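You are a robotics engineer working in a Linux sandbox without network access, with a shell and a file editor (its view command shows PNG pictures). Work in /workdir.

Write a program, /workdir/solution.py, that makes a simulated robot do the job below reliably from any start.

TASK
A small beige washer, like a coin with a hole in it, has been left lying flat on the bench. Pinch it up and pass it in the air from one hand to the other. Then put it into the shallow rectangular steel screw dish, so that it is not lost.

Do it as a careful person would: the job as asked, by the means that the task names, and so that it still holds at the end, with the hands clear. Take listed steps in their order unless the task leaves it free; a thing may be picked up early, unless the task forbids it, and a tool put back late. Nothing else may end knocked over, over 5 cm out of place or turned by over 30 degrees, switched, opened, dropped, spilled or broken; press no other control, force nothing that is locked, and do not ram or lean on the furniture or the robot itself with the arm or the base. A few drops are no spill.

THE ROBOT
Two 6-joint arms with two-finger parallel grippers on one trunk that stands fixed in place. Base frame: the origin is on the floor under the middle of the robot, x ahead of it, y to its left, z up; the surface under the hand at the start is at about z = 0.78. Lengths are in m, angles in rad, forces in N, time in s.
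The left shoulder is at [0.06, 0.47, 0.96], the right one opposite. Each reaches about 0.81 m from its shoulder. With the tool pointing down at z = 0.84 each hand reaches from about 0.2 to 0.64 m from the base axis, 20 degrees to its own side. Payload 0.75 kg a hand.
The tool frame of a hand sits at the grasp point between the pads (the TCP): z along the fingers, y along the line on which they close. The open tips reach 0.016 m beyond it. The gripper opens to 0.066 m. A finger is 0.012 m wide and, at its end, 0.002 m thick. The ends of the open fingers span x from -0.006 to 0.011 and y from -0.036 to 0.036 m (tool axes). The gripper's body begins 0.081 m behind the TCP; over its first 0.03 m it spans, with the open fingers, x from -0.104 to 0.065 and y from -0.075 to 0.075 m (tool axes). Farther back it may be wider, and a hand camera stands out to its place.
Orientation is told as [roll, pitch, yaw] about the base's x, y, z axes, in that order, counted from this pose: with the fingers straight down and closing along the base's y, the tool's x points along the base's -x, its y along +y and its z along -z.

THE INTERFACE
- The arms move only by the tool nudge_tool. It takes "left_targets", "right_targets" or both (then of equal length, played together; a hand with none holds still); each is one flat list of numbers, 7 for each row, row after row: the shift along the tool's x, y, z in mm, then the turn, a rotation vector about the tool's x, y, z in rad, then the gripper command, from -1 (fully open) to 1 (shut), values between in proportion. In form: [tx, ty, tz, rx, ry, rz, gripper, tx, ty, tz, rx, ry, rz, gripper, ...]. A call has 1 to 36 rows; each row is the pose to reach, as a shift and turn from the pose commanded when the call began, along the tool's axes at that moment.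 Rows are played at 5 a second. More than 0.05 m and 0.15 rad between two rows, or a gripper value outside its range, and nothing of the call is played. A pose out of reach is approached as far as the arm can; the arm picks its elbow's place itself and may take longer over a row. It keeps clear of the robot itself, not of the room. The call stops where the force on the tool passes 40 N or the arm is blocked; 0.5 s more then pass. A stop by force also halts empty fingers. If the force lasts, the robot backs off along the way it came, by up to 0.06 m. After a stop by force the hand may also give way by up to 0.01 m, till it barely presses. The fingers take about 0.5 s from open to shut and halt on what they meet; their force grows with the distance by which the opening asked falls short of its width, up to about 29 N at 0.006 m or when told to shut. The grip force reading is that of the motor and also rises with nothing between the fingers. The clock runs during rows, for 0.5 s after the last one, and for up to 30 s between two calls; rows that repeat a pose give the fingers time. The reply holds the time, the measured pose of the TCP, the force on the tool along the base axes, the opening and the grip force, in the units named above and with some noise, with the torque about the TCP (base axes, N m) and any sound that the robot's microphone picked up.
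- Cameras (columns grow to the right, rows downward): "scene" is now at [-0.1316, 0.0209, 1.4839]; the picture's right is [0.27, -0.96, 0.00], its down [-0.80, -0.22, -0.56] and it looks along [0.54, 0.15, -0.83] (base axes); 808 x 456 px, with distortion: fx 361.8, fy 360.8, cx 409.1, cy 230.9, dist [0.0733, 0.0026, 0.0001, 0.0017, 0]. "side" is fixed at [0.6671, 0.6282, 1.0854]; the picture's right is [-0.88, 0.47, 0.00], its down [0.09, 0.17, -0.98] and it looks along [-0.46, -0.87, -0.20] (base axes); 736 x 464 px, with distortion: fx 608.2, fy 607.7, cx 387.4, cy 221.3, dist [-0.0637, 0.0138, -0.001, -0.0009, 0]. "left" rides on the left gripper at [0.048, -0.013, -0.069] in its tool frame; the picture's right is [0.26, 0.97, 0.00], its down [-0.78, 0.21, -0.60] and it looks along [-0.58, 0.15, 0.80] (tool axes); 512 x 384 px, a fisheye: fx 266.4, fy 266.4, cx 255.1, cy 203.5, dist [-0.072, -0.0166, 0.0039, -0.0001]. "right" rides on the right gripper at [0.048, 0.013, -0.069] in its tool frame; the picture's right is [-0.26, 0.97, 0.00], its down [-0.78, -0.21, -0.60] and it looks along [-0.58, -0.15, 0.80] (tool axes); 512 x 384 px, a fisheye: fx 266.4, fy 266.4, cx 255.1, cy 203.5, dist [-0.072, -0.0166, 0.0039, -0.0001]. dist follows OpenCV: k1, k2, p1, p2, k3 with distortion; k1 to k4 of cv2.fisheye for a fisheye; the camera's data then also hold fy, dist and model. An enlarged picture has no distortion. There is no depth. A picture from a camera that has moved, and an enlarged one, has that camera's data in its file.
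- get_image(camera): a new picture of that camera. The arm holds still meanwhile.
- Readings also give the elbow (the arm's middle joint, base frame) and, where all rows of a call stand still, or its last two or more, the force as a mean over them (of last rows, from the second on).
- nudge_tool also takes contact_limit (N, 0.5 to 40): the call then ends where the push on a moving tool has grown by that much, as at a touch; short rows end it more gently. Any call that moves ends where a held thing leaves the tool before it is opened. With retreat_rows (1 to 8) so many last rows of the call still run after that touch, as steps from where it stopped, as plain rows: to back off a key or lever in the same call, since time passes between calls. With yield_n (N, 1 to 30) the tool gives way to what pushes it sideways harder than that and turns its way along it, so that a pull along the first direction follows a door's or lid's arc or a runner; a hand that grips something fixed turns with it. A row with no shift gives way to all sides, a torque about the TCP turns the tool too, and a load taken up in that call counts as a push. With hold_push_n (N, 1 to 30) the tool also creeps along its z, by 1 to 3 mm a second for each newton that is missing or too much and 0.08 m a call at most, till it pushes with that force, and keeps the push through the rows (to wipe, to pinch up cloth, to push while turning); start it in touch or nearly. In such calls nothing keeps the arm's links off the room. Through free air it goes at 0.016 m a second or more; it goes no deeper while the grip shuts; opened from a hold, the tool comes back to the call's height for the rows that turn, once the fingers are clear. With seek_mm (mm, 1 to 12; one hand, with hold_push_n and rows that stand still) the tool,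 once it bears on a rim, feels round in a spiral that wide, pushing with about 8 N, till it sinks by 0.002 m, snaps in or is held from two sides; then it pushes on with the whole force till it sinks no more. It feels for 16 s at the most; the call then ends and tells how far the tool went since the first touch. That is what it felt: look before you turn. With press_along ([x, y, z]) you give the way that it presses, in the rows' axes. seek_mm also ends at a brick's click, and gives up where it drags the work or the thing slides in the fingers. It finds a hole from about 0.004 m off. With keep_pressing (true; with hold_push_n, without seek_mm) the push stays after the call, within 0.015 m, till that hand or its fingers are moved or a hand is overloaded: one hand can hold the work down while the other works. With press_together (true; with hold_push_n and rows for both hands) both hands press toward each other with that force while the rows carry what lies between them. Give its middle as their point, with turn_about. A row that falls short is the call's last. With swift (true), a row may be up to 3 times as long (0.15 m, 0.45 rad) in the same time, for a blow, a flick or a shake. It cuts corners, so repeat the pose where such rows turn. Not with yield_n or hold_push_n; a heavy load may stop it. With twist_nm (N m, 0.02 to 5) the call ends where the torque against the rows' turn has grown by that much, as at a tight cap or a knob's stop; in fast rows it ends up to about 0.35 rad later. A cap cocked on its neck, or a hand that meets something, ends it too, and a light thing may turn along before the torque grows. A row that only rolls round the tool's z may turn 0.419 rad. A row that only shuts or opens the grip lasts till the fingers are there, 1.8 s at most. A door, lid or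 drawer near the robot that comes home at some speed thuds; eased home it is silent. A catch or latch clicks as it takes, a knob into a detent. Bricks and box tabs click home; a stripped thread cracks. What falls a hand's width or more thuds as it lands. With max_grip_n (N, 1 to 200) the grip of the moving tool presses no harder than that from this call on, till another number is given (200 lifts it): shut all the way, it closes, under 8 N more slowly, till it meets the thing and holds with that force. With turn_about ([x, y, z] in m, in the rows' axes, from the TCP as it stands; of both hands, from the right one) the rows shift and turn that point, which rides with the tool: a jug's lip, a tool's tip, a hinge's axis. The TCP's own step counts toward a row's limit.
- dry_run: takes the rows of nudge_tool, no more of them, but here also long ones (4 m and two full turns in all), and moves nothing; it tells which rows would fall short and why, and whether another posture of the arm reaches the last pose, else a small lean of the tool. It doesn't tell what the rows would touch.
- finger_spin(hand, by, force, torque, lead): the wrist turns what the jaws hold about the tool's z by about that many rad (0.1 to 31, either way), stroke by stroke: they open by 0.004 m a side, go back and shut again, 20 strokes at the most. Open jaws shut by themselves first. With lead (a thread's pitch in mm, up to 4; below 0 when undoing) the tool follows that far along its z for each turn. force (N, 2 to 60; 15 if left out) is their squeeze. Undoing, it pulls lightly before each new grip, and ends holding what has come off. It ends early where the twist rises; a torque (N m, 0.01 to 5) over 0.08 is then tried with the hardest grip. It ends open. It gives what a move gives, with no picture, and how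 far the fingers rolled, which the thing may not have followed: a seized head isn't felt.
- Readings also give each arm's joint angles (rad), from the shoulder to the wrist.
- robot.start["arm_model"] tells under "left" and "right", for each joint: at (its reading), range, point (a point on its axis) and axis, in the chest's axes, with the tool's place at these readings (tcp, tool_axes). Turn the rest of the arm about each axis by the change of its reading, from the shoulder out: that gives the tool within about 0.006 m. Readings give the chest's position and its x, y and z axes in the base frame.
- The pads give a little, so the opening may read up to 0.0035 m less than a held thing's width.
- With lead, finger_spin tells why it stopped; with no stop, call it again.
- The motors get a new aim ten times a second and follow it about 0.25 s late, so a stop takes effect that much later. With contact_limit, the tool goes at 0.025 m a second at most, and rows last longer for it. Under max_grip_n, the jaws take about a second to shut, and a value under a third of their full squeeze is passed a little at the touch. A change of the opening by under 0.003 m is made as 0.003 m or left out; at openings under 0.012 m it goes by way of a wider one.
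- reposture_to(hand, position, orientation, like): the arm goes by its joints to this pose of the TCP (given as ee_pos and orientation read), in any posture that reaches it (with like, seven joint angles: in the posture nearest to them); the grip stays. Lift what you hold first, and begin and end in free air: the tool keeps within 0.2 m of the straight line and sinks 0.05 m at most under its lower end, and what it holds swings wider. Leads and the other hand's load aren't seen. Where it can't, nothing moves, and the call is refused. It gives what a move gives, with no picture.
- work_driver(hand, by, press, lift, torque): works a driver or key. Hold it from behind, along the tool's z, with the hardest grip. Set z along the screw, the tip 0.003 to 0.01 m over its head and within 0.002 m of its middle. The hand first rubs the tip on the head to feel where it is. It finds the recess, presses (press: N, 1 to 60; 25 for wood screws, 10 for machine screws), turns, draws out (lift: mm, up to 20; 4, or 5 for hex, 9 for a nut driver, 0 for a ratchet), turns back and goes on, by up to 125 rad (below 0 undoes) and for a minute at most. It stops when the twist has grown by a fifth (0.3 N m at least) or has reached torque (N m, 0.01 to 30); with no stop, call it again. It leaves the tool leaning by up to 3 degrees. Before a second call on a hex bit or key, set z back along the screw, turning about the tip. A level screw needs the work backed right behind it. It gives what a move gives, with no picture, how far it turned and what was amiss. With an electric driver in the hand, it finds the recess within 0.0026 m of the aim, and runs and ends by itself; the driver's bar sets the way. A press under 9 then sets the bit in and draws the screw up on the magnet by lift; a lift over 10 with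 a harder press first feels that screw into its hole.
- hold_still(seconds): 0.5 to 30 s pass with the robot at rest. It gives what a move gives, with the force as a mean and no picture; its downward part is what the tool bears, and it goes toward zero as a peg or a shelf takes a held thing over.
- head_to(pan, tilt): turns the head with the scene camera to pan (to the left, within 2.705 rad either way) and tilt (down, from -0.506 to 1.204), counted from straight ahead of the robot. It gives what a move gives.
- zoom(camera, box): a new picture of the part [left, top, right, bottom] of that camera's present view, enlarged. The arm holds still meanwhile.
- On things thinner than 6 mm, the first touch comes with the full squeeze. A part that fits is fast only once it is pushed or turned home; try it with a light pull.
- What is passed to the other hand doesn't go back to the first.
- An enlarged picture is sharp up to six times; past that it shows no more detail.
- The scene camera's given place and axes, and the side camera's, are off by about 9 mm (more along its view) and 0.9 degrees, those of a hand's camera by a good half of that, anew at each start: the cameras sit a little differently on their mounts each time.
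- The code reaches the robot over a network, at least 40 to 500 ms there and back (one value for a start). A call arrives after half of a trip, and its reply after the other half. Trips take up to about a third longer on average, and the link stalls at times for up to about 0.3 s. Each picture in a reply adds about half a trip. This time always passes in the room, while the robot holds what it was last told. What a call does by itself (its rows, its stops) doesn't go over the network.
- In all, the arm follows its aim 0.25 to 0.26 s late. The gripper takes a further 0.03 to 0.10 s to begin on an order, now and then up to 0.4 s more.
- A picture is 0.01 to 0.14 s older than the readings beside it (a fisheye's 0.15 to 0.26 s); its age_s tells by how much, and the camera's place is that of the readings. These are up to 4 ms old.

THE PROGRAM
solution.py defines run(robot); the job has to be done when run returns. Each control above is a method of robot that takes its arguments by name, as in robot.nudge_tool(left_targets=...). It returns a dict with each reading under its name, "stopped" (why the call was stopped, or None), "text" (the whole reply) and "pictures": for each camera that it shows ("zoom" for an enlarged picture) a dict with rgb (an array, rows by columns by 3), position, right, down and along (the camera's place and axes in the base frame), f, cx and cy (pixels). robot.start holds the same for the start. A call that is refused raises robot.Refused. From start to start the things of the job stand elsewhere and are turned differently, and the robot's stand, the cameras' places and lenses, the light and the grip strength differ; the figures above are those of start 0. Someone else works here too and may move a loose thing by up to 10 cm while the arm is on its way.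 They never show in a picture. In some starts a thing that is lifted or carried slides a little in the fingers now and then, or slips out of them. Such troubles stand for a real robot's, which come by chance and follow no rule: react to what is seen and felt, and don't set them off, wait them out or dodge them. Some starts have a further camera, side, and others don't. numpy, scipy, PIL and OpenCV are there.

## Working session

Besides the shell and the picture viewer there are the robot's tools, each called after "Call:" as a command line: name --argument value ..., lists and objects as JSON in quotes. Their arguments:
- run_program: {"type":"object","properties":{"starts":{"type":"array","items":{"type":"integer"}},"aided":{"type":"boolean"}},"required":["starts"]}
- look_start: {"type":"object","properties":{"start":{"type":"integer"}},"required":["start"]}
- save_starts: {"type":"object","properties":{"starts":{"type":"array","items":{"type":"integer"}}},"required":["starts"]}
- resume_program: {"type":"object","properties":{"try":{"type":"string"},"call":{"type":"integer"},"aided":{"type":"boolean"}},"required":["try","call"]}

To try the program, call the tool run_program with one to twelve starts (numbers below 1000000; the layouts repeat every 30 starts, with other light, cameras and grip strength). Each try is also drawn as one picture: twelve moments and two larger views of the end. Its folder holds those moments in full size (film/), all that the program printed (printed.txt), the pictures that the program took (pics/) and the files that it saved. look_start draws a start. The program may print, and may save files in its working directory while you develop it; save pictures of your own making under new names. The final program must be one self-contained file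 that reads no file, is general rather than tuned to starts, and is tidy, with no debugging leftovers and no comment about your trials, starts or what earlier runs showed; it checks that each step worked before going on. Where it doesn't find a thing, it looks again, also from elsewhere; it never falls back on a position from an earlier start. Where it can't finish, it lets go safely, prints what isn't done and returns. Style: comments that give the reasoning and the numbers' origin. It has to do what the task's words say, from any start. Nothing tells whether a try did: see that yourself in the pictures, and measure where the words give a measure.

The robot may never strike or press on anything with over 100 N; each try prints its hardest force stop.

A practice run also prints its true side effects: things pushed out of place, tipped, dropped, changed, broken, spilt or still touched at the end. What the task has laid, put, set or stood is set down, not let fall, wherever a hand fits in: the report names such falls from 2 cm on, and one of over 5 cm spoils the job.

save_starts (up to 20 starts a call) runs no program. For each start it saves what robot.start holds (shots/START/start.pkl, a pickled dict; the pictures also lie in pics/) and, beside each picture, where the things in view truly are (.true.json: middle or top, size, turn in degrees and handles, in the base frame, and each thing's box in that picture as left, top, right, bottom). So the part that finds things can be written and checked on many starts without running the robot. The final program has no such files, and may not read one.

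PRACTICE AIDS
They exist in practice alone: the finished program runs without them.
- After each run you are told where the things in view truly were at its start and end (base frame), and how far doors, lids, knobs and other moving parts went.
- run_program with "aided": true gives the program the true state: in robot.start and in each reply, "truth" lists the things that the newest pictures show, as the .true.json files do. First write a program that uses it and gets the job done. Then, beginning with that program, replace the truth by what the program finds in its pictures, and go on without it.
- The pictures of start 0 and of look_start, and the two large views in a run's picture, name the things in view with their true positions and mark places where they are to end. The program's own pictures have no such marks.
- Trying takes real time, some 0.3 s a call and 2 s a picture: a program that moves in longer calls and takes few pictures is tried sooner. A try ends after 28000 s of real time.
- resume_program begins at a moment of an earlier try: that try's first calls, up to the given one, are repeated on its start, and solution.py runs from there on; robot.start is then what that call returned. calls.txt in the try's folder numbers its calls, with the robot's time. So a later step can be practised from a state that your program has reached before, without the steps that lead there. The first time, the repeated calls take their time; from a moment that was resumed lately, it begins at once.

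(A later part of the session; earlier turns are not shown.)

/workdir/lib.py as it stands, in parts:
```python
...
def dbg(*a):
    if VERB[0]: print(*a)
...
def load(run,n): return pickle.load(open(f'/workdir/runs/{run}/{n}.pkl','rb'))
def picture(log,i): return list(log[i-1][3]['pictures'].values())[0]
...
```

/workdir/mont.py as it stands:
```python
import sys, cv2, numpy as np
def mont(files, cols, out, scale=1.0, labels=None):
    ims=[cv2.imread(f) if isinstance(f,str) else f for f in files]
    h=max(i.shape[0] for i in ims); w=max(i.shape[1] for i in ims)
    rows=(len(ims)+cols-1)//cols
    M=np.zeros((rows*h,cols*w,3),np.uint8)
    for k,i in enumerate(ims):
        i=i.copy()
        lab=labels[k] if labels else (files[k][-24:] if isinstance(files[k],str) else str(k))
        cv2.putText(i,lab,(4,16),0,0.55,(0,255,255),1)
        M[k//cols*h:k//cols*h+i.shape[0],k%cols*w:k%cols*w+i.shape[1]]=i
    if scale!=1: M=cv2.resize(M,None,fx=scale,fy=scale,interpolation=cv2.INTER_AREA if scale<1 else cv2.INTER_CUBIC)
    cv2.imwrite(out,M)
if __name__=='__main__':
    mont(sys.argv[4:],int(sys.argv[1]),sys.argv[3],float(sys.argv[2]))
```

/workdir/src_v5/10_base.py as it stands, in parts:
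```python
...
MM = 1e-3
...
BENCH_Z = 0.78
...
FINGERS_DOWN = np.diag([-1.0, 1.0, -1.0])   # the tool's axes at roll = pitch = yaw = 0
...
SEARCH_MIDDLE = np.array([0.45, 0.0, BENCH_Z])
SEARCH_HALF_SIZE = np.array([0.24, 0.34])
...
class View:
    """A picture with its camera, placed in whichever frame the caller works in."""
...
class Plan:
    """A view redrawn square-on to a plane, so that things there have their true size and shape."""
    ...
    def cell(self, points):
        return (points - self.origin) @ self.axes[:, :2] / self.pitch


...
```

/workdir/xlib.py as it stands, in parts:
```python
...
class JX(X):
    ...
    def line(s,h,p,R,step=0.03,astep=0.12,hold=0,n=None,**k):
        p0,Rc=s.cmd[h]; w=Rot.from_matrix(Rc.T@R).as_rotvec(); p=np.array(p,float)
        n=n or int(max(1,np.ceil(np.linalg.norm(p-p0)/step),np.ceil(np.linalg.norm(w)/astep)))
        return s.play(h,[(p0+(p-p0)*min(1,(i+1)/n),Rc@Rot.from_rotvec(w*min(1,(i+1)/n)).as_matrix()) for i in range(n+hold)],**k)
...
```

Call:
run_program --starts '[4,25,10]'

```text
start 4: the program ran to its end; ended at 159 s after 87 calls; force stops 0; side effects: none; picture: runs/021_start4/film.png
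truly, at the start (base frame, m): washer middle [0.349, 0.01, 0.781], turned 24.0 degrees; screw dish top [0.54, -0.05, 0.783], turned -90.0 degrees; fan rotor middle [0.447, -0.31, 0.885], turned to -0.0 degrees (shut 0.0, open 360.0); fume fan middle [0.45, -0.31, 0.867], turned -90.0 degrees; fume fan switch middle [0.409, -0.265, 0.802], turned to -12.0 degrees (shut -12.0, open 12.0); fume fan plug middle [0.49, -0.453, 0.88], turned 180.0 degrees; scorched fuse middle [0.371, -0.18, 0.783], turned -60.0 degrees; black test lead middle [0.399, 0.139, 0.789]; battery middle [0.35, -0.112, 0.787], turned 5.0 degrees; red test lead middle [0.367, 0.269, 0.793]; fume fan cord middle [0.479, -0.42, 0.802]; bench power supply switch middle [0.614, -0.274, 0.814], turned to -12.0 degrees (shut -12.0, open 12.0); voltage dial middle [0.606, -0.328, 0.813], turned to 0.0 degrees (shut 0.0, open 270.0); black meter plug middle [0.388, 0.308, 0.812], turned -84.0 degrees; battery middle [0.35, -0.038, 0.787], turned -10.0 degrees; red meter plug middle [0.401, 0.309, 0.812], turned -84.0 degrees
truly, at the end (base frame, m): washer middle [0.547, -0.05, 0.785], turned 54.0 degrees; screw dish top [0.54, -0.05, 0.783], turned -90.0 degrees; fan rotor middle [0.447, -0.31, 0.885], turned to -0.0 degrees (shut 0.0, open 360.0); black meter plug middle [0.388, 0.308, 0.812], turned -84.0 degrees; red meter plug middle [0.401, 0.309, 0.812], turned -84.0 degrees; red test lead middle [0.367, 0.269, 0.793]; fume fan middle [0.45, -0.31, 0.867], turned -90.0 degrees; fume fan switch middle [0.409, -0.265, 0.802], turned to -12.0 degrees (shut -12.0, open 12.0); multimeter dial middle [0.431, 0.338, 0.81], turned to 0.0 degrees (shut 0.0, open 324.0); red test probe middle [0.441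, 0.385, 0.81], turned -91.0 degrees; fume fan plug middle [0.49, -0.453, 0.88], turned 180.0 degrees; multimeter middle [0.436, 0.339, 0.794], turned -84.0 degrees; scorched fuse middle [0.371, -0.18, 0.783], turned -60.0 degrees; black test lead middle [0.399, 0.139, 0.789]; battery middle [0.35, -0.112, 0.787], turned 5.0 degrees; fume fan cord middle [0.479, -0.42, 0.802]
truly, parts that move: fan rotor turns from 0 (shut) to 360 (open) degrees: -0 at the start, -0 to -0 on the way, -0 at the end; fume fan switch turns from -12 (shut) to 12 (open) degrees: -12 at the start, -12 to -12 on the way, -12 at the end; bench power supply switch turns from -12 (shut) to 12 (open) degrees: -12 at the start, -12 to -12 on the way, -12 at the end; voltage dial turns from 0 (shut) to 270 (open) degrees: 0 at the start, 0 to 0 on the way, 0 at the end; multimeter dial turns from 0 (shut) to 324 (open) degrees: 0 at the start, 0 to 0 on the way, 0 at the end; soldering station switch turns from -12 (shut) to 12 (open) degrees: -12 at the start, -12 to -12 on the way, -12 at the end
scenario ('relay',)
handicap 12.597375403921234
Setback: the washer is no longer where it was.
Done: the washer was passed from hand to hand and lies in the dish.

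start 25: the program ran to its end; ended at 195 s after 102 calls; force stops 0; side effects: none; picture: runs/021_start25/film.png
truly, at the start (base frame, m): washer middle [0.513, 0.08, 0.781], turned -99.0 degrees; screw dish top [0.54, 0.0, 0.783], turned -90.0 degrees; fan rotor middle [0.447, -0.26, 0.885], turned to -0.0 degrees (shut 0.0, open 360.0); fume fan middle [0.45, -0.26, 0.867], turned -90.0 degrees; fume fan switch middle [0.409, -0.215, 0.802], turned to -12.0 degrees (shut -12.0, open 12.0); scorched fuse middle [0.371, -0.13, 0.783], turned -60.0 degrees; battery middle [0.35, -0.062, 0.787], turned 5.0 degrees; black test lead middle [0.399, 0.189, 0.789]; red test lead middle [0.367, 0.319, 0.793]; black meter plug middle [0.388, 0.358, 0.812], turned -84.0 degrees; red meter plug middle [0.401, 0.359, 0.812], turned -84.0 degrees; battery middle [0.35, 0.012, 0.787], turned -10.0 degrees; multimeter dial middle [0.431, 0.388, 0.81], turned to 0.0 degrees (shut 0.0, open 324.0); fume fan plug middle [0.49, -0.403, 0.88], turned 180.0 degrees; fork terminal middle [0.51, 0.292, 0.785], turned -90.0 degrees; multimeter middle [0.436, 0.389, 0.794], turned -84.0 degrees
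truly, at the end (base frame, m): washer middle [0.549, 0.005, 0.785], turned 33.0 degrees; screw dish top [0.54, 0.0, 0.783], turned -90.0 degrees; fan rotor middle [0.447, -0.26, 0.885], turned to -0.0 degrees (shut 0.0, open 360.0); black meter plug middle [0.388, 0.358, 0.812], turned -84.0 degrees; red meter plug middle [0.401, 0.359, 0.812], turned -84.0 degrees; red test lead middle [0.367, 0.319, 0.793]; fume fan middle [0.45, -0.26, 0.867], turned -90.0 degrees; fume fan plug middle [0.49, -0.403, 0.88], turned 180.0 degrees; fume fan switch middle [0.409, -0.215, 0.802], turned to -12.0 degrees (shut -12.0, open 12.0); multimeter dial middle [0.431, 0.388, 0.81], turned to 0.0 degrees (shut 0.0, open 324.0); black test lead middle [0.399, 0.189, 0.789]; red test probe middle [0.441, 0.435, 0.81], turned -91.0 degrees; multimeter middle [0.436, 0.389, 0.794], turned -84.0 degrees; scorched fuse middle [0.371, -0.13, 0.783], turned -60.0 degrees; fume fan cord middle [0.479, -0.37, 0.802]; fork terminal middle [0.51, 0.292, 0.785], turned -90.0 degrees
truly, parts that move: fan rotor turns from 0 (shut) to 360 (open) degrees: -0 at the start, -0 to -0 on the way, -0 at the end; fume fan switch turns from -12 (shut) to 12 (open) degrees: -12 at the start, -12 to -12 on the way, -12 at the end; multimeter dial turns from 0 (shut) to 324 (open) degrees: 0 at the start, 0 to 0 on the way, 0 at the end; bench power supply switch turns from -12 (shut) to 12 (open) degrees: -12 at the start, -12 to -12 on the way, -12 at the end; soldering station switch turns from -12 (shut) to 12 (open) degrees: -12 at the start, -12 to -12 on the way, -12 at the end; temperature dial turns from 0 (shut) to 270 (open) degrees: 0 at the start, 0 to 0 on the way, 0 at the end
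scenario ('relay',)
handicap 0.43071526493060475
Setback: the right arm didn't finish its move (stopped in row 7 (right hand): the held thing left the tool; the commanded pose is now the measured one).
Done: the washer was passed from hand to hand and lies in the dish.

start 10: the program ran to its end; ended at 574 s after 222 calls; force stops 0; side effects: floor washer on the floor; picture: runs/021_start10/film.png
truly, at the start (base frame, m): washer middle [0.464, 0.06, 0.781], turned 10.0 degrees; screw dish top [0.54, 0.05, 0.783], turned -90.0 degrees; black test lead middle [0.399, 0.239, 0.789]; fan rotor middle [0.447, -0.21, 0.885], turned to -0.0 degrees (shut 0.0, open 360.0); red test lead middle [0.367, 0.369, 0.793]; battery middle [0.35, 0.062, 0.787], turned -10.0 degrees; battery middle [0.35, -0.012, 0.787], turned 5.0 degrees; scorched fuse middle [0.371, -0.08, 0.783], turned -60.0 degrees; black meter plug middle [0.388, 0.408, 0.812], turned -84.0 degrees; red meter plug middle [0.401, 0.409, 0.812], turned -84.0 degrees; fume fan switch middle [0.409, -0.165, 0.802], turned to -12.0 degrees (shut -12.0, open 12.0); fume fan middle [0.45, -0.21, 0.867], turned -90.0 degrees; fork terminal middle [0.51, 0.342, 0.785], turned -90.0 degrees; multimeter dial middle [0.431, 0.438, 0.81], turned to 0.0 degrees (shut 0.0, open 324.0); black test probe middle [0.561, 0.31, 0.785], turned -148.0 degrees; multimeter middle [0.436, 0.439, 0.794], turned -84.0 degrees
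truly, at the end (base frame, m): washer middle [0.003, 0.353, 0.001], turned 22.0 degrees; screw dish top [0.54, 0.05, 0.783], turned -90.0 degrees; fan rotor middle [0.447, -0.21, 0.885], turned to -0.0 degrees (shut 0.0, open 360.0); fume fan plug middle [0.49, -0.353, 0.88], turned 180.0 degrees; black meter plug middle [0.388, 0.408, 0.812], turned -84.0 degrees; red test lead middle [0.367, 0.369, 0.793]; red meter plug middle [0.401, 0.409, 0.812], turned -84.0 degrees; fume fan middle [0.45, -0.21, 0.867], turned -90.0 degrees; black test lead middle [0.399, 0.239, 0.789]; fume fan switch middle [0.409, -0.165, 0.802], turned to -12.0 degrees (shut -12.0, open 12.0); multimeter dial middle [0.431, 0.438, 0.81], turned to 0.0 degrees (shut 0.0, open 324.0); fume fan cord middle [0.479, -0.32, 0.802]; multimeter middle [0.436, 0.439, 0.794], turned -84.0 degrees; red test probe middle [0.441, 0.485, 0.81], turned -91.0 degrees; battery middle [0.35, 0.062, 0.787], turned -10.0 degrees; scorched fuse middle [0.371, -0.08, 0.783], turned -60.0 degrees
truly, parts that move: fan rotor turns from 0 (shut) to 360 (open) degrees: -0 at the start, -0 to -0 on the way, -0 at the end; fume fan switch turns from -12 (shut) to 12 (open) degrees: -12 at the start, -12 to -12 on the way, -12 at the end; multimeter dial turns from 0 (shut) to 324 (open) degrees: 0 at the start, 0 to 0 on the way, 0 at the end; bench power supply switch turns from -12 (shut) to 12 (open) degrees: -12 at the start, -12 to -12 on the way, -12 at the end; voltage dial turns from 0 (shut) to 270 (open) degrees: 0 at the start, 0 to 0 on the way, 0 at the end; lighter lever slides from 0 (shut) to 3 (open) mm: -0 at the start, -0 to -0 on the way, -0 at the end; soldering station switch turns from -12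 (shut) to 12 (open) degrees: -12 at the start, -12 to -12 on the way, -12 at the end; temperature dial turns from 0 (shut) to 270 (open) degrees: 0 at the start, 0 to 0 on the way, 0 at the end
scenario ('relay',)
handicap 16.111243622284352
Setback: the washer was set down in the middle, to be picked up anew.
Setback: the right arm didn't finish its move (stopped in row 31 (right hand): the held thing left the tool; the commanded pose is now the measured one).
Setback: no hand can get at the washer.
Setback: the washer is no longer where it was.
Setback: the washer is no longer where it was.
Setback: no hand can get at the washer.
Setback: the washer is no longer where it was.
Setback: no hand can get at the washer.
Setback: no hand can get at the washer.
Setback: the washer is no longer where it was.
Not done: the washer wasn't passed from hand to hand.
```

```bash
cd /workdir; ./brief.sh 021; cat t_slip.py; cat tr.py; sed -n 1,200p runs/021_start10/dbg.txt | grep -v -E "fit|guess" | sed -n 30,95p | cut -c1-220
```

```text
== runs/021_start10
5:S1.62/0.57 0.90 32:L[-1.0 -0.1 0.9] -15 51:SETBACK the washer was set down in the middle, to be picked up anew 56:S1.65/0.52 0.90 69:L[-2.0 -0.2 0.2] -25 76:L[-1.3 0.6 0.2] -25 83:STOP stopped in row 31 (right hand): the held thing left the tool; the 83:SETBACK the right arm didn't finish its move (stopped in row 31 (right 84:retake left True [ 0.2 20.3 1.5 0.2 0.9 -0. ] 85:retake right True [ 0.5 55.1 -1.3 -6.6 2.6 1. ] 89:S0.54/0.51 0.90 91:S0.59/0.55 0.90 93:S0.59/0.57 0.90 95:S0.60/0.59 0.90 98:S0.60/0.59 0.90 100:S0.61/0.60 0.90 101:SETBACK no hand can get at the washer 104:S0.52/0.50 0.90 106:S0.59/0.56 0.90 108:S0.66/0.59 0.90 110:S0.66/0.59 0.90 113:S0.66/0.59 0.90 115:S0.66/0.59 0.90 119:SETBACK the washer is no longer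 where it was 123:S0.53/0.51 0.90 125:S0.59/0.55 0.90 127:S0.59/0.55 0.90 129:S0.59/0.55 0.90 132:S0.59/0.55 0.90 134:S0.59/0.55 0.90 138:SETBACK the washer is no longer where it was 142:S0.54/0.52 0.90 144:S0.60/0.58 0.90 146:S0.60/0.58 0.90 148:S0.64/0.60 0.90 151:S0.64/0.60 0.90 153:S0.64/0.60 0.90 154:SETBACK no hand can get at the washer 157:S0.54/0.51 0.90 159:S0.55/0.54 0.90 161:S0.60/0.55 0.90 163:S0.60/0.56 0.90 166:S0.60/0.56 0.90 168:S0.60/0.56 0.90 172:SETBACK the washer is no longer where it was 176:S0.50/0.50 0.90 178:S0.72/0.53 0.90 180:S0.72/0.53 0.90 182:S0.72/0.57 0.90 185:S0.72/0.57 0.90 187:S0.72/0.57 0.90 188:SETBACK no hand can get at the washer 191:S0.56/0.48 0.90 193:S0.58/0.56 0.90 195:S0.58/0.56 0.90 197:S0.58/0.56 0.90 200:S0.58/0.56 0.90 202:S0.58/0.56 0.90 203:SETBACK no hand can get at the washer 206:S0.52/0.51 0.91 208:S0.53/0.52 0.91 210:S0.53/0.52 0.91 212:S0.54/0.53 0.91 215:S0.54/0.53 0.91 217:S0.54/0.53 0.91 221:SETBACK the washer is no longer where it was
== runs/021_start25
5:S1.17/0.55 0.94 28:L[-0.0 0.7 -0.4] -40 35:STOP stopped in row 7 (right hand): the held thing left the tool; the  35:SETBACK the right arm didn't finish its move (stopped in row 7 (right  36:retake left True [ 1.1 22.1 0.8 -0.1 0.4 -0. ] 37:retake right True [-0.4 55.2 0.9 -0.1 3.7 0. ] 41:S1.25/0.54 0.93 50:L[-0.4 0.2 0.4] -5 71:M[0.7 1.9 0.7 ] 73:M[ 1.9 -0.1 -0.6] 75:M[-0.6 -1.0 0.7] 85:SLID[-1.7, -0.0, 1.0] D0.91 d0.68 d0.59 down-29 d0.64
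== runs/021_start4
5:S1.37/0.52 0.75 23:SETBACK the washer is no longer where it was 28:S1.29/0.59 0.76 40:L[ 0.3 -0.1 0.6] -20 60:M[ 0.5 -0.8 0.5] D0.80 d0.74 d0.59 down-32 d0.60
from lib import *
for f in sorted(glob.glob('runs/*/log.pkl')):
    run=f.split('/')[1]
    if not os.path.exists(f'runs/{run}/dbg.txt') or 'held thing left' not in open(f'runs/{run}/dbg.txt').read(): continue
    L=load(run,'log'); last={}
    for i,(n,_,k,o) in enumerate(L):
        if n!='nudge_tool': continue
        h='left' if 'left_targets' in k else 'right'; g=k[h+'_targets'][-1]
        if g==1 and h not in last: last[h]=(i+1,o['clock'],np.array(o[h+'_ee_pos']))
        if g!=1: last.pop(h,None)
        if o['stopped'] and 'held thing' in o['stopped']:
            print(run,h,'pinch call',last[h][0],'slip call',i+1,'dt %.1f'%(o['clock']-last[h][1]),'moved',(np.array(o[h+'_ee_pos'])-last[h][2])*1e3,'ori',np.degrees(o[h+'_orientation']),o['stopped'][:20], [x for x in o['text'].split('\n') if 'sound' in x.lower() or 'thud' in x][:1])
from lib import *
L=load(sys.argv[1],'log'); a,b=int(sys.argv[2]),int(sys.argv[3])
for i,(n,_,k,o) in enumerate(L,1):
    if a<=i<=b:
        w=[t for t in (o.get('truth') or []) if 'washer' in str(t.get('name',t.get('thing','')))]
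        h=[x for x in k if x.endswith('targets')]
        heard=[l for l in o['text'].split('\n') if l.startswith('heard')]
        print(i,n,h and h[0][0],'t',o.get('clock'),'open',o.get('left_opening'),o.get('right_opening'),'F',o.get('left_gripper_force'),o.get('right_gripper_force'),o.get('stopped'),heard,[o.get(x+'_ee_pos') for x in SIDE],[list(t.values())[1:2] for t in w])
[32] landed miss [-1.09 -0.1   0.92] roll 0.1785 z 0.7804 lean -15
[37]   move left err mrad [ 0.     8.869 -2.448  1.432 -8.255 -3.45 ] tip [-0.293 -2.234 -3.897] F [0.1, -0.2, -7.3]
[37] lifted 0.0163
[38]    held (array([ 1.131,  0.022, -2.881]), array([-14.213,   0.003, -55.505]), array([-0.038,  0.022,  0.163])) (72, 85)
[38]   travel left [0.0, 0.1, 0.2, 0.3, 0.5] ends 0 0 [ 0.86   0.736  1.147  0.027  0.994 -0.203]
[39]   move left err mrad [ 0.176  1.426 -9.762 -1.28   4.71   1.546] tip [ 1.239 -1.269  2.226] F [-10.9, 14.7, -0.9]
[40]   move left err mrad [ 0.    3.15 -0.    0.    0.    0.  ] tip [-0.822 -0.475 -0.425] F [-13.3, 15.8, -0.8]
[41]   move left err mrad [ 0.     1.026 -0.     0.     0.    -0.   ] tip [-0.123 -2.085  1.348] F [-3.0, 4.1, 3.4]
[42]   move left err mrad [ 0.    -1.908 -0.     0.     0.    -0.   ] tip [-0.197 -2.281  2.787] F [-1.3, 2.2, 3.8]
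[43]   move left err mrad [ 0.    -1.783 -0.     0.    -0.    -0.   ] tip [-0.007 -2.464  2.501] F [-0.4, 1.7, 4.8]
[44]   move left err mrad [ 0.    -0.273 -0.     0.     0.    -0.   ] tip [-0.718 -1.747  1.582] F [-4.0, 4.3, 5.1]
[45]   move left err mrad [ 0.     0.679 -0.     0.     0.    -0.   ] tip [-1.028 -1.347  1.139] F [-4.7, 6.8, 3.8]
[46]   move left err mrad [ 0.    -0.221 -0.     0.     0.    -0.   ] tip [-0.387 -2.021  1.871] F [-5.9, 6.6, 3.1]
[47]   move left err mrad [ 0.    -1.535 -0.     0.     0.    -0.   ] tip [-0.612 -2.34   2.47 ] F [0.0, 0.2, 4.8]
[48]   move left err mrad [  0.    -12.251  -0.      0.      0.     -0.   ] tip [ 1.153 -4.176  9.337] F [-7.5, 10.4, 8.9]
[49]   move left err mrad [  0.    -25.885  -0.      0.      0.     -0.   ] tip [ 3.563 -6.979 17.268] F [0.0, 0.0, 16.5]
[51] SETBACK the washer was set down in the middle, to be picked up anew
[52]   move left err mrad [-0.     4.008  3.831 -0.    -1.252  2.21 ] tip [ 0.275  1.921 -3.5  ] F [0.1, 0.6, -8.3]
[52]   travel left [0.0, 0.1, 0.2, 0.3, 0.5] ends 0 0 [ 0.747 -0.327  1.776 -0.021  1.708  0.737]
[53]   move left err mrad [  2.356 -23.195  12.359  -1.325  -3.957   0.624] tip [-3.311  2.658  2.169] F [7.8, -9.3, 4.8]
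[56] survey [(1.6498395675561845, array([0.443, 0.038, 0.78 ]), True), (0.5183971008759128, array([0.642, 0.039, 0.78 ]), False), (0.5098516929231044, array([0.592, 0.013, 0.78 ]), False)] 0.9027 [553.5  51.  794. ] 91
[56] plans [(12.712634397326845, 'left', array([315., -15.])), (0.3878709502271862, 'right', array([ 60., -25.]))]
[57]   travel right [0.0, 0.1, 0.2, 0.3, 0.5] ends 0 0 [ 0.898  0.655  1.172  0.081  0.884 -0.189]
[58]   move right err mrad [ -0.252  12.239 -18.161   5.654  10.797   5.504] tip [ 0.488  2.11  -1.455] F [-12.4, -15.7, 0.6]
[59]    seen (array([ 20.819,  16.378, 112.924]), array([-21.542,   0.161, -53.092]), array([-16.16 ,   7.325,   8.743])) (71, 94)
[60]   move right err mrad [  0.646   4.916 -16.018  -0.942   7.697   6.258] tip [1.361 2.477 2.233] F [2.1, 2.2, 6.0]
[61]    seen (array([16.545, -1.723, 70.094]), array([-23.589,   0.628, -52.211]), array([ 2.032,  0.162, -0.255])) (72, 107)
[62]   move right err mrad [-1.773 -1.966 -0.961 -0.542 -5.164 -8.868] tip [1.982 0.488 2.166] F [-11.6, -15.2, 4.4]
[63]    seen (array([23.077,  0.423, 31.295]), array([-26.69 ,  -0.285, -50.699]), array([ 1.48 , -1.381,  0.397])) (72, 104)
[64]   move right err mrad [ 0.    -0.    -0.     5.001 17.826  0.   ] tip [ 1.785  4.415 21.505] F [-7.0, -10.8, 3.2]
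[65]   move right err mrad [ 0.    -0.    -0.     5.805  6.083 -0.   ] tip [ 1.804  4.568 21.133] F [-3.2, -5.5, 2.5]
[66]   move right err mrad [ 0.    -0.    -0.    -4.642  0.     0.   ] tip [ 2.494  3.    20.507] F [-2.4, -5.4, 3.0]
[67]   move right err mrad [ 0.    -0.     0.    -0.     1.473  0.   ] tip [ 3.058  3.323 20.031] F [-1.8, -3.5, 2.4]
[68]   move right err mrad [  0.    -10.537   0.     -0.      0.      0.   ] tip [0.134 0.55  5.578] F [-6.1, -8.7, 9.9]
[69]    seen (array([ 3.622,  0.203, 14.176]), array([-23.803,  -0.864, -52.11 ]), array([-0.204,  0.915, -1.065])) (71, 98)
[69] landed miss [-2.04 -0.24  0.27] roll -0.8643 z 0.7863 lean -25
[70]   move right err mrad [-0.    16.063 -0.     0.     0.    -0.   ] tip [-1.485 -1.831 -9.713] F [10.5, 13.6, -6.7]
[71]    seen (array([ 9.538,  0.321, 20.469]), array([-24.405,  -0.701, -51.834]), array([ 0.099, -0.288,  1.017])) (72, 107)
[72]   move right err mrad [ 0.    -0.     0.     0.    -2.748  0.   ] tip [ 1.222  2.747 10.212] F [9.6, 13.6, -6.8]
[73]   move right err mrad [ 0.    -0.     0.    -1.754  0.     0.   ] tip [0.722 1.22  9.672] F [6.4, 9.1, -5.0]
[74]   move right err mrad [-0.    -0.    -0.     0.     2.051 -0.   ] tip [ 1.477  2.203 11.003] F [11.1, 15.8, -6.8]
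[75]   move right err mrad [  0.    -10.653   0.      0.      0.     -0.   ] tip [-0.202  0.982  5.93 ] F [-5.7, -8.9, 9.9]
[76]    seen (array([ 4.264, -0.638, 13.893]), array([-23.984,  -0.789, -52.028]), array([-0.165,  0.311, -0.711])) (70, 98)
[76] landed miss [-1.33  0.6   0.28] roll -0.7889 z 0.7866 lean -25
[81]   move right err mrad [-0.     6.428 -1.809 -3.067 -1.898  1.051] tip [ 1.312 -0.762 -3.215] F [0.1, 1.3, -8.3]
[81] lifted 0.0167
[82]    held (array([ 1.729,  0.058, -1.941]), array([-24.137,   0.284, -51.963]), array([-0.035,  0.058,  0.166])) (66, 78)
[82]    meeting (1.7613554402346907, 0.19, 0.33, 0.12000000000000002, 1)
[82]   righting right 3 [0.94 0.74 0.92 0.76 1.09 2.77]
[82]   travel right [0.0, 0.1, 0.2, 0.3, 0.5] ends 0 0 [0.941 0.743 0.918 0.761 1.088 2.768]
[83] STOP stopped in row 31 (right hand): the held thing left the tool; the commanded pose is now the measured one [-0.    0.04 -0.   -0.    0.    0.  ]
[83] SETBACK the right arm didn't finish its move (stopped in row 31 (right hand): the held thing left the tool; the commanded pose is now the measured one)
[84] retake left True [ 0.28 20.3   1.53  0.22  0.95 -0.  ]
[85] retake right True [ 0.54 55.17 -1.34 -6.6   2.63  1.  ]
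[85]   travel right [0.0, 0.1, 0.2, 0.3, 0.5] ends 0 0 [ 0.76  -0.359  1.804 -0.038  1.662  0.752]
[86]   move right err mrad [ 6.636 -8.912  6.374  4.128 -1.66   3.875] tip [-3.096  0.591  0.3  ] F [7.8, 10.1, 5.6]
[89] survey [(0.5381739429063765, array([0.642, 0.039, 0.78 ]), False), (0.5087648852777841, array([ 0.519, -0.322,  0.78 ]), False), (0.5031581370892542, array([0.592, 0.014, 0.78 ]), False)] 0.9 [553.5  51.  794. ] 91
[89]   travel left [0.0, 0.1, 0.2, 0.3, 0.5] ends 0 0 [ 0.878  0.612  1.094 -0.054  1.174  0.103]
[90]   move left err mrad [ 0.533 10.065  8.668 -3.612 -9.736 -4.014] tip [-0.069  0.677 -8.231] F [-11.3, 15.1, -0.3]
[91] survey [(0.5934998753191767, array([ 0.54 , -0.014,  0.78 ]), True), (0.5531300045888632, array([0.664, 0.105, 0.78 ]), False), (0.5449007836262113, array([0.661, 0.162, 0.78 ]), False)] 0.9 [553.5  51.  794. ] 91
[91]   travel left [0.0, 0.1, 0.2, 0.3, 0.5] ends 0 0 [ 0.561  0.561  1.164 -0.03   1.328  0.038]
[92]   move left err mrad [-2.365 22.552  4.669  6.36   1.978 -6.808] tip [ -2.333   1.367 -13.276] F [18.2, -12.8, -0.5]
[93] survey [(0.5934998753191767, array([ 0.54 , -0.014,  0.78 ]), True), (0.5711014928859027, array([ 0.37 , -0.072,  0.78 ]), True), (0.5582210993273067, array([0.625, 0.099, 0.78 ]), False)] 0.9 [553.5  51.  794. ] 91
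[93]   travel left [0.0, 0.1, 0.2, 0.3, 0.5] ends 0 0 [ 0.931  0.235  1.684 -0.027  1.217 -0.114]
[94]   move left err mrad [-2.181  1.755 -4.354  3.185 -0.932  7.871] tip [ 1.073 -1.063  0.489] F [11.0, -13.3, 0.5]
[95] survey [(0.6048884381101732, array([0.519, 0.015, 0.78 ]), False), (0.5934998753191767, array([ 0.54 , -0.014,  0.78 ]), True), (0.5711014928859027, array([ 0.37 , -0.072,  0.78 ]), True)] 0.9 [553.5  51.  794. ] 91
```

View /workdir/runs/021_start10/film.png

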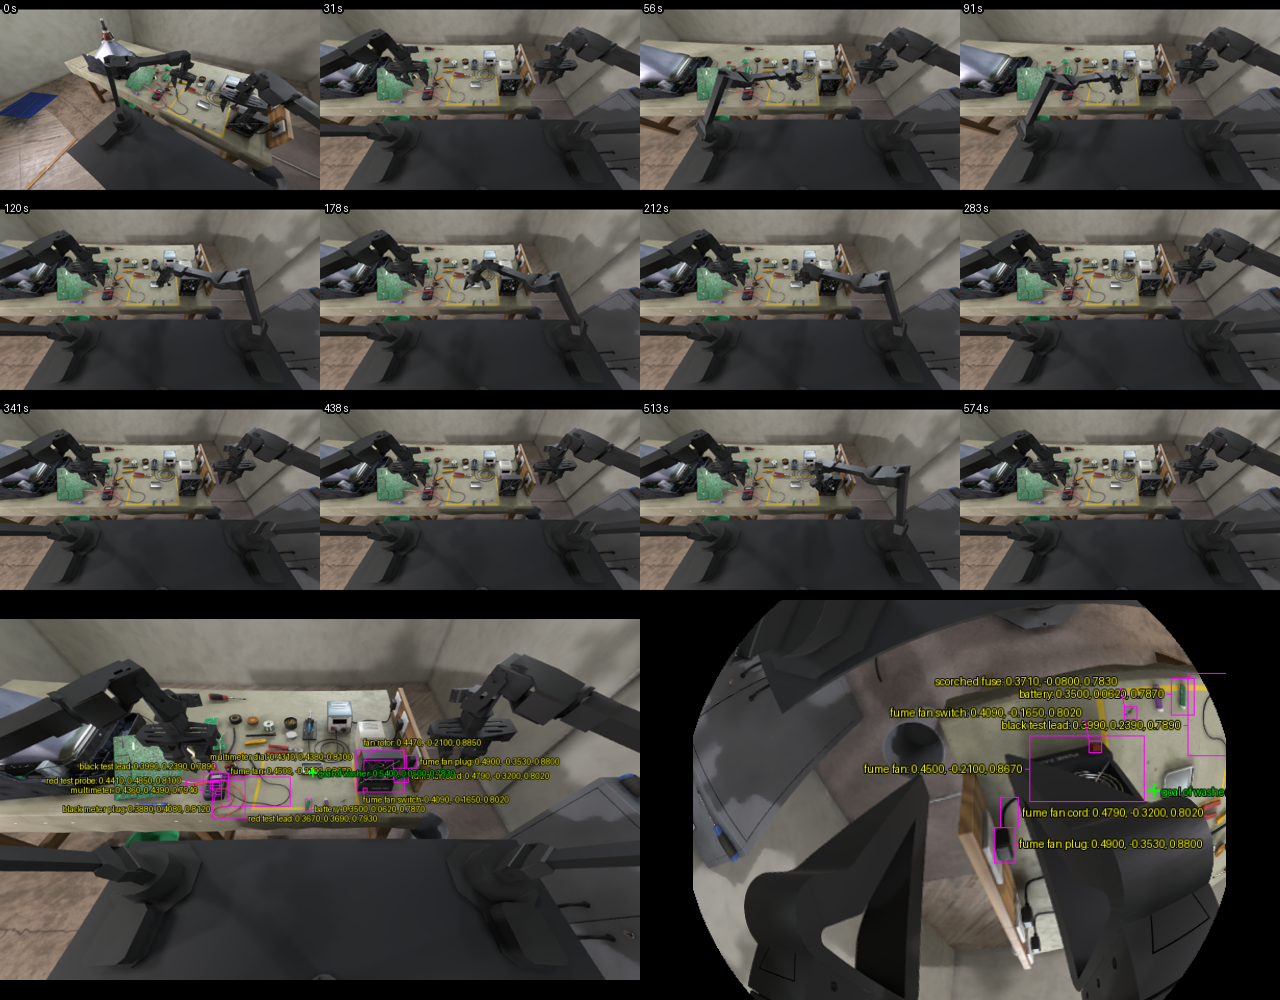

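```bash
cd /workdir; cat > t_slip2.py <<'E'
from lib import *
import re
for f in sorted(glob.glob('runs/*/log.pkl')):
    run=f.split('/')[1]
    if not os.path.exists(f'runs/{run}/dbg.txt') or 'held thing left' not in open(f'runs/{run}/dbg.txt').read(): continue
    L=load(run,'log'); T=open(f'runs/{run}/dbg.txt').read().split('\n')
    for i,(n,_,k,o) in enumerate(L):
        if n!='nudge_tool': continue
        h='left' if 'left_targets' in k else 'right'
        if o['stopped'] and 'held thing' in o['stopped']:
            R=Rotation.from_euler('xyz',o[h+'_orientation']).as_matrix()@FINGERS_DOWN
            nxt=[l for l in T if ' survey ' in l and int(l[1:l.index(']')])>i][:1]
            print(run,h,'call',i+1,'at',np.array(o[h+'_ee_pos']),'tilt %.0f'%np.degrees(np.arccos(-R[2,2])),'z',R[:,2],'|',nxt and re.sub(r'(\.\d{3})\d+',r'\1',nxt[0])[:75])
E
python3 t_slip2.py; grep -h "  meeting (" runs/019*/dbg.txt runs/017*/dbg.txt| cut -c1-90; grep -h "righting" runs/019*/dbg.txt | cut -c1-40 | awk '{print $3,$4}' | sort | uniq -c; cat t_env.py
```

```text
011_start8 left call 49 at [0.35 0.02 1.06] tilt 86 z [ 0.03 -1.   -0.07] | [56] survey [(0.578, array([0.619, 0.125, 0.78 ]), False), (0.508, array([0
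015_start5 right call 36 at [ 0.37 -0.02  0.9 ] tilt 29 z [-0.26  0.41 -0.88] | [42] survey [(1.496, array([ 0.364, -0.019,  0.78 ]), True), (0.591, array(
016_start18 left call 35 at [0.36 0.09 0.88] tilt 31 z [-0.27 -0.43 -0.86] | [41] survey [(1.375, array([0.383, 0.106, 0.78 ]), True), (0.536, array([ 0
017_start43 left call 47 at [ 0.42 -0.09  0.87] tilt 42 z [ 0.13 -0.66 -0.74] | [53] survey [(1.114, array([ 0.425, -0.14 ,  0.78 ]), True), (0.479, array(
018_start16 right call 34 at [0.32 0.12 0.88] tilt 27 z [ 0.17  0.42 -0.89] | [40] survey [(1.687, array([0.322, 0.132, 0.78 ]), True), (0.519, array([0.
018_start20 left call 78 at [0.5  0.01 0.86] tilt 35 z [ 0.58 -0.02 -0.81] | [84] survey [(0.790, array([0.572, 0.056, 0.78 ]), False), (0.468, array([0
019_start44 right call 47 at [ 0.33 -0.05  0.91] tilt 2 z [-0.02  0.02 -1.  ] | [53] survey [(1.644, array([ 0.518, -0.085,  0.78 ]), True), (0.472, array(
021_start10 right call 83 at [0.33 0.11 0.98] tilt 47 z [-0.26  0.68 -0.68] | [89] survey [(0.538, array([0.642, 0.039, 0.78 ]), False), (0.508, array([ 
021_start25 right call 35 at [0.47 0.08 0.87] tilt 34 z [ 0.31  0.47 -0.83] | [41] survey [(1.248, array([0.454, 0.094, 0.78 ]), True), (0.535, array([0.
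[31]    meeting (2.16, 0.27, 0.33, 2.7755575615628914e-17, -1)
[35]    meeting (1.2811424821653419, 0.16, 0.28, 0.08000000000000004, -1)
[34]    meeting (2.4005288820061996, 0.27, 0.28, 0.040000000000000036, -1)
[38]    meeting (1.52, 0.19, 0.28, 0.08000000000000004, 1)
[35]    meeting (2.339851134312105, 0.27, 0.38, 0.16000000000000006, -1)
[32]    meeting (2.322196450458296, 0.27, 0.28, 0.12000000000000002, -1)
[46]    meeting (3.3756216264096484, 0.27, 0.28, 0.040000000000000036, 1)
[72]    meeting (2.5301585303758087, 0.27, 0.28, 0.040000000000000036, 1)
[31]    meeting (1.9177908904394325, 0.23, 0.28, 0.12000000000000002, -1)
[31]    meeting (2.0726780156388585, 0.23, 0.28, 0.16000000000000006, -1)
[33]    meeting (2.250092351974846, 0.27, 0.28, 0.16000000000000006, -1)
[34]    meeting (2.3528994995930144, 0.27, 0.28, 2.7755575615628914e-17, -1)
[31]    meeting (2.2049997789752642, 0.27, 0.38, 0.12000000000000002, 1)
[31]    meeting (2.002659947918494, 0.23, 0.28, 0.16000000000000006, -1)
[33]    meeting (1.6834477568058959, 0.16, 0.28, -0.07999999999999999, 1)
[31]    meeting (1.801056693814316, 0.19, 0.28, 0.16000000000000006, 1)
[35]    meeting (1.2811808384420953, 0.16, 0.28, 0.08000000000000004, -1)
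[35]    meeting (1.8597167543196997, 0.19, 0.28, 0.16000000000000006, 1)
[33]    meeting (1.6118221984698542, 0.19, 0.28, 0.16000000000000006, 1)
[46]    meeting (2.214509093804827, 0.27, 0.28, 0.16000000000000006, 1)
[34]    meeting (1.3284403623599286, 0.16, 0.28, 0.12000000000000002, 1)
[31]    meeting (1.3275395511664552, 0.16, 0.28, 0.12000000000000002, 1)
[44]    meeting (1.794669694656611, 0.19, 0.28, 0.12000000000000002, -1)
      4 left 4
      1 left 5
      2 left 6
      5 left 7
      1 right 2
      6 right 3
      5 right 4
      1 right 6
from lib import *
D=pickle.load(open('dishes.pkl','rb'))
class R: pass
run='016_start20'; d=[x for x in D if x[0]==run and x[2]=='survey'][0]; v=View(d[3])
r=R(); r.start=load(run,'start'); J=Job(r); h=J.hands[int(sys.argv[1])]
print(h.name,'cols y',np.arange(-0.15,0.16,0.05))
for x in (0.39,0.44,0.49,0.54,0.59,0.64):
    row=[]
    for y in np.arange(-0.15,0.16,0.05):
        dish=Dish(np.array([x,y,0.794]),np.pi/2); ob=Obstacles(v,dish); ob.distances[1][:]=1; ob.distances[0][:]=1
        c,re=choose_reach(h,dish.floor,ob); row.append('%5.1f/%3.0f'%(c,np.degrees(re.lean)) if re else '     none')
    print(x,*row,flush=True)
```

```bash
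cd /workdir; cat t_obs.py; cat > mk_surveys.py <<'E'
from lib import *
S={}
for f in sorted(glob.glob('runs/*/cases.pkl')):
    run=f.split('/')[1]; n=int(run.split('start')[1].split('_')[0])
    C=load(run,'cases'); sv=[c for c in C if c[1]=='survey']
    if not sv or int(run[:3])<11: continue
    try:
        L=load(run,'log'); p=picture(L,sv[0][0]); st=load(run,'start')
    except Exception as e: continue
    S[n%30]=(run,p,st)
print(sorted(S)); pickle.dump(S,open('surveys.pkl','wb'))
ims=[];lab=[]
for k in sorted(S):
    v=View(S[k][1]); p=Plan(v,SEARCH_MIDDLE,np.eye(3),SEARCH_HALF_SIZE,2*MM)
    im=np.uint8(p.rgb[...,::-1]*p.valid[...,None]).copy()
    for x in (0.3,0.4,0.5): c=p.cell(np.array([x,0,BENCH_Z])); cv2.line(im,(int(c[0]),0),(int(c[0]),im.shape[0]),(255,0,0),1)
    cv2.line(im,(0,int(c[1])),(im.shape[1],int(c[1])),(255,0,0),1)
    ims.append(np.ascontiguousarray(im.transpose(1,0,2)[::-1,::-1])); lab.append(str(k))
mont(ims,5,'v/a.png',0.9,lab)
E
python3 mk_surveys.py
```

```text
from lib import *
import json
D=pickle.load(open('dishes.pkl','rb')); seen=set(); ims=[];lab=[]
for run,n,k,pic,pos,ax,m,ang,match,a in D:
    if k!='survey' or run in seen: continue
    seen.add(run)
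    if not eval(sys.argv[1]): continue
    v=View(pic); t=time.time(); ob=Obstacles(v,Dish(m,ang),washer_candidates(v)[0][1]); 
    im=ob.plan.rgb[...,::-1].astype(np.uint8).copy(); h=ob.masks[1]*19
    im[ob.masks[0]]=(0,255,0); im[h>0]=cv2.applyColorMap((h*13).astype(np.uint8),cv2.COLORMAP_JET)[h>0]; im[~ob.plan.valid]//=3
    th={t['name']:t for t in json.load(open(f'shots/{int(run.split("start")[1])%30}/pics/000_scene.true.json'))['things']}
    if 'fume fan' in th and 'screw dish' in th:
        off=m[:2]-(th['screw dish'].get('top') or th['screw dish']['centre'])[:2]
        for nm in th:
            if nm in('fume fan',) or 'supply' in nm and 'size' in th[nm] and th[nm]['size'][2]>0.05:
                f=th[nm]; c=np.r_[np.array(f['centre'][:2])+off,BENCH_Z]; A=frame(UP,heading(np.radians(f['yaw'])))
                P_=ob.plan.cell(c+(np.array([[1,1,0],[1,-1,0],[-1,-1,0],[-1,1,0]])*np.array(f['size'])/2)@A.T)
                cv2.polylines(im,[np.round(P_).astype(np.int32)],True,(255,255,255),1)
    ims.append(np.ascontiguousarray(im.transpose(1,0,2)[::-1,::-1])); lab.append(run)
print(time.time()-t)
mont(ims,4,'v/a.png',1.1,lab)
[0, 1, 2, 3, 4, 5, 6, 7, 8, 9, 10, 11, 12, 13, 14, 15, 16, 17, 18, 19, 20, 21, 22, 23, 24, 25, 26, 27, 28, 29]
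```

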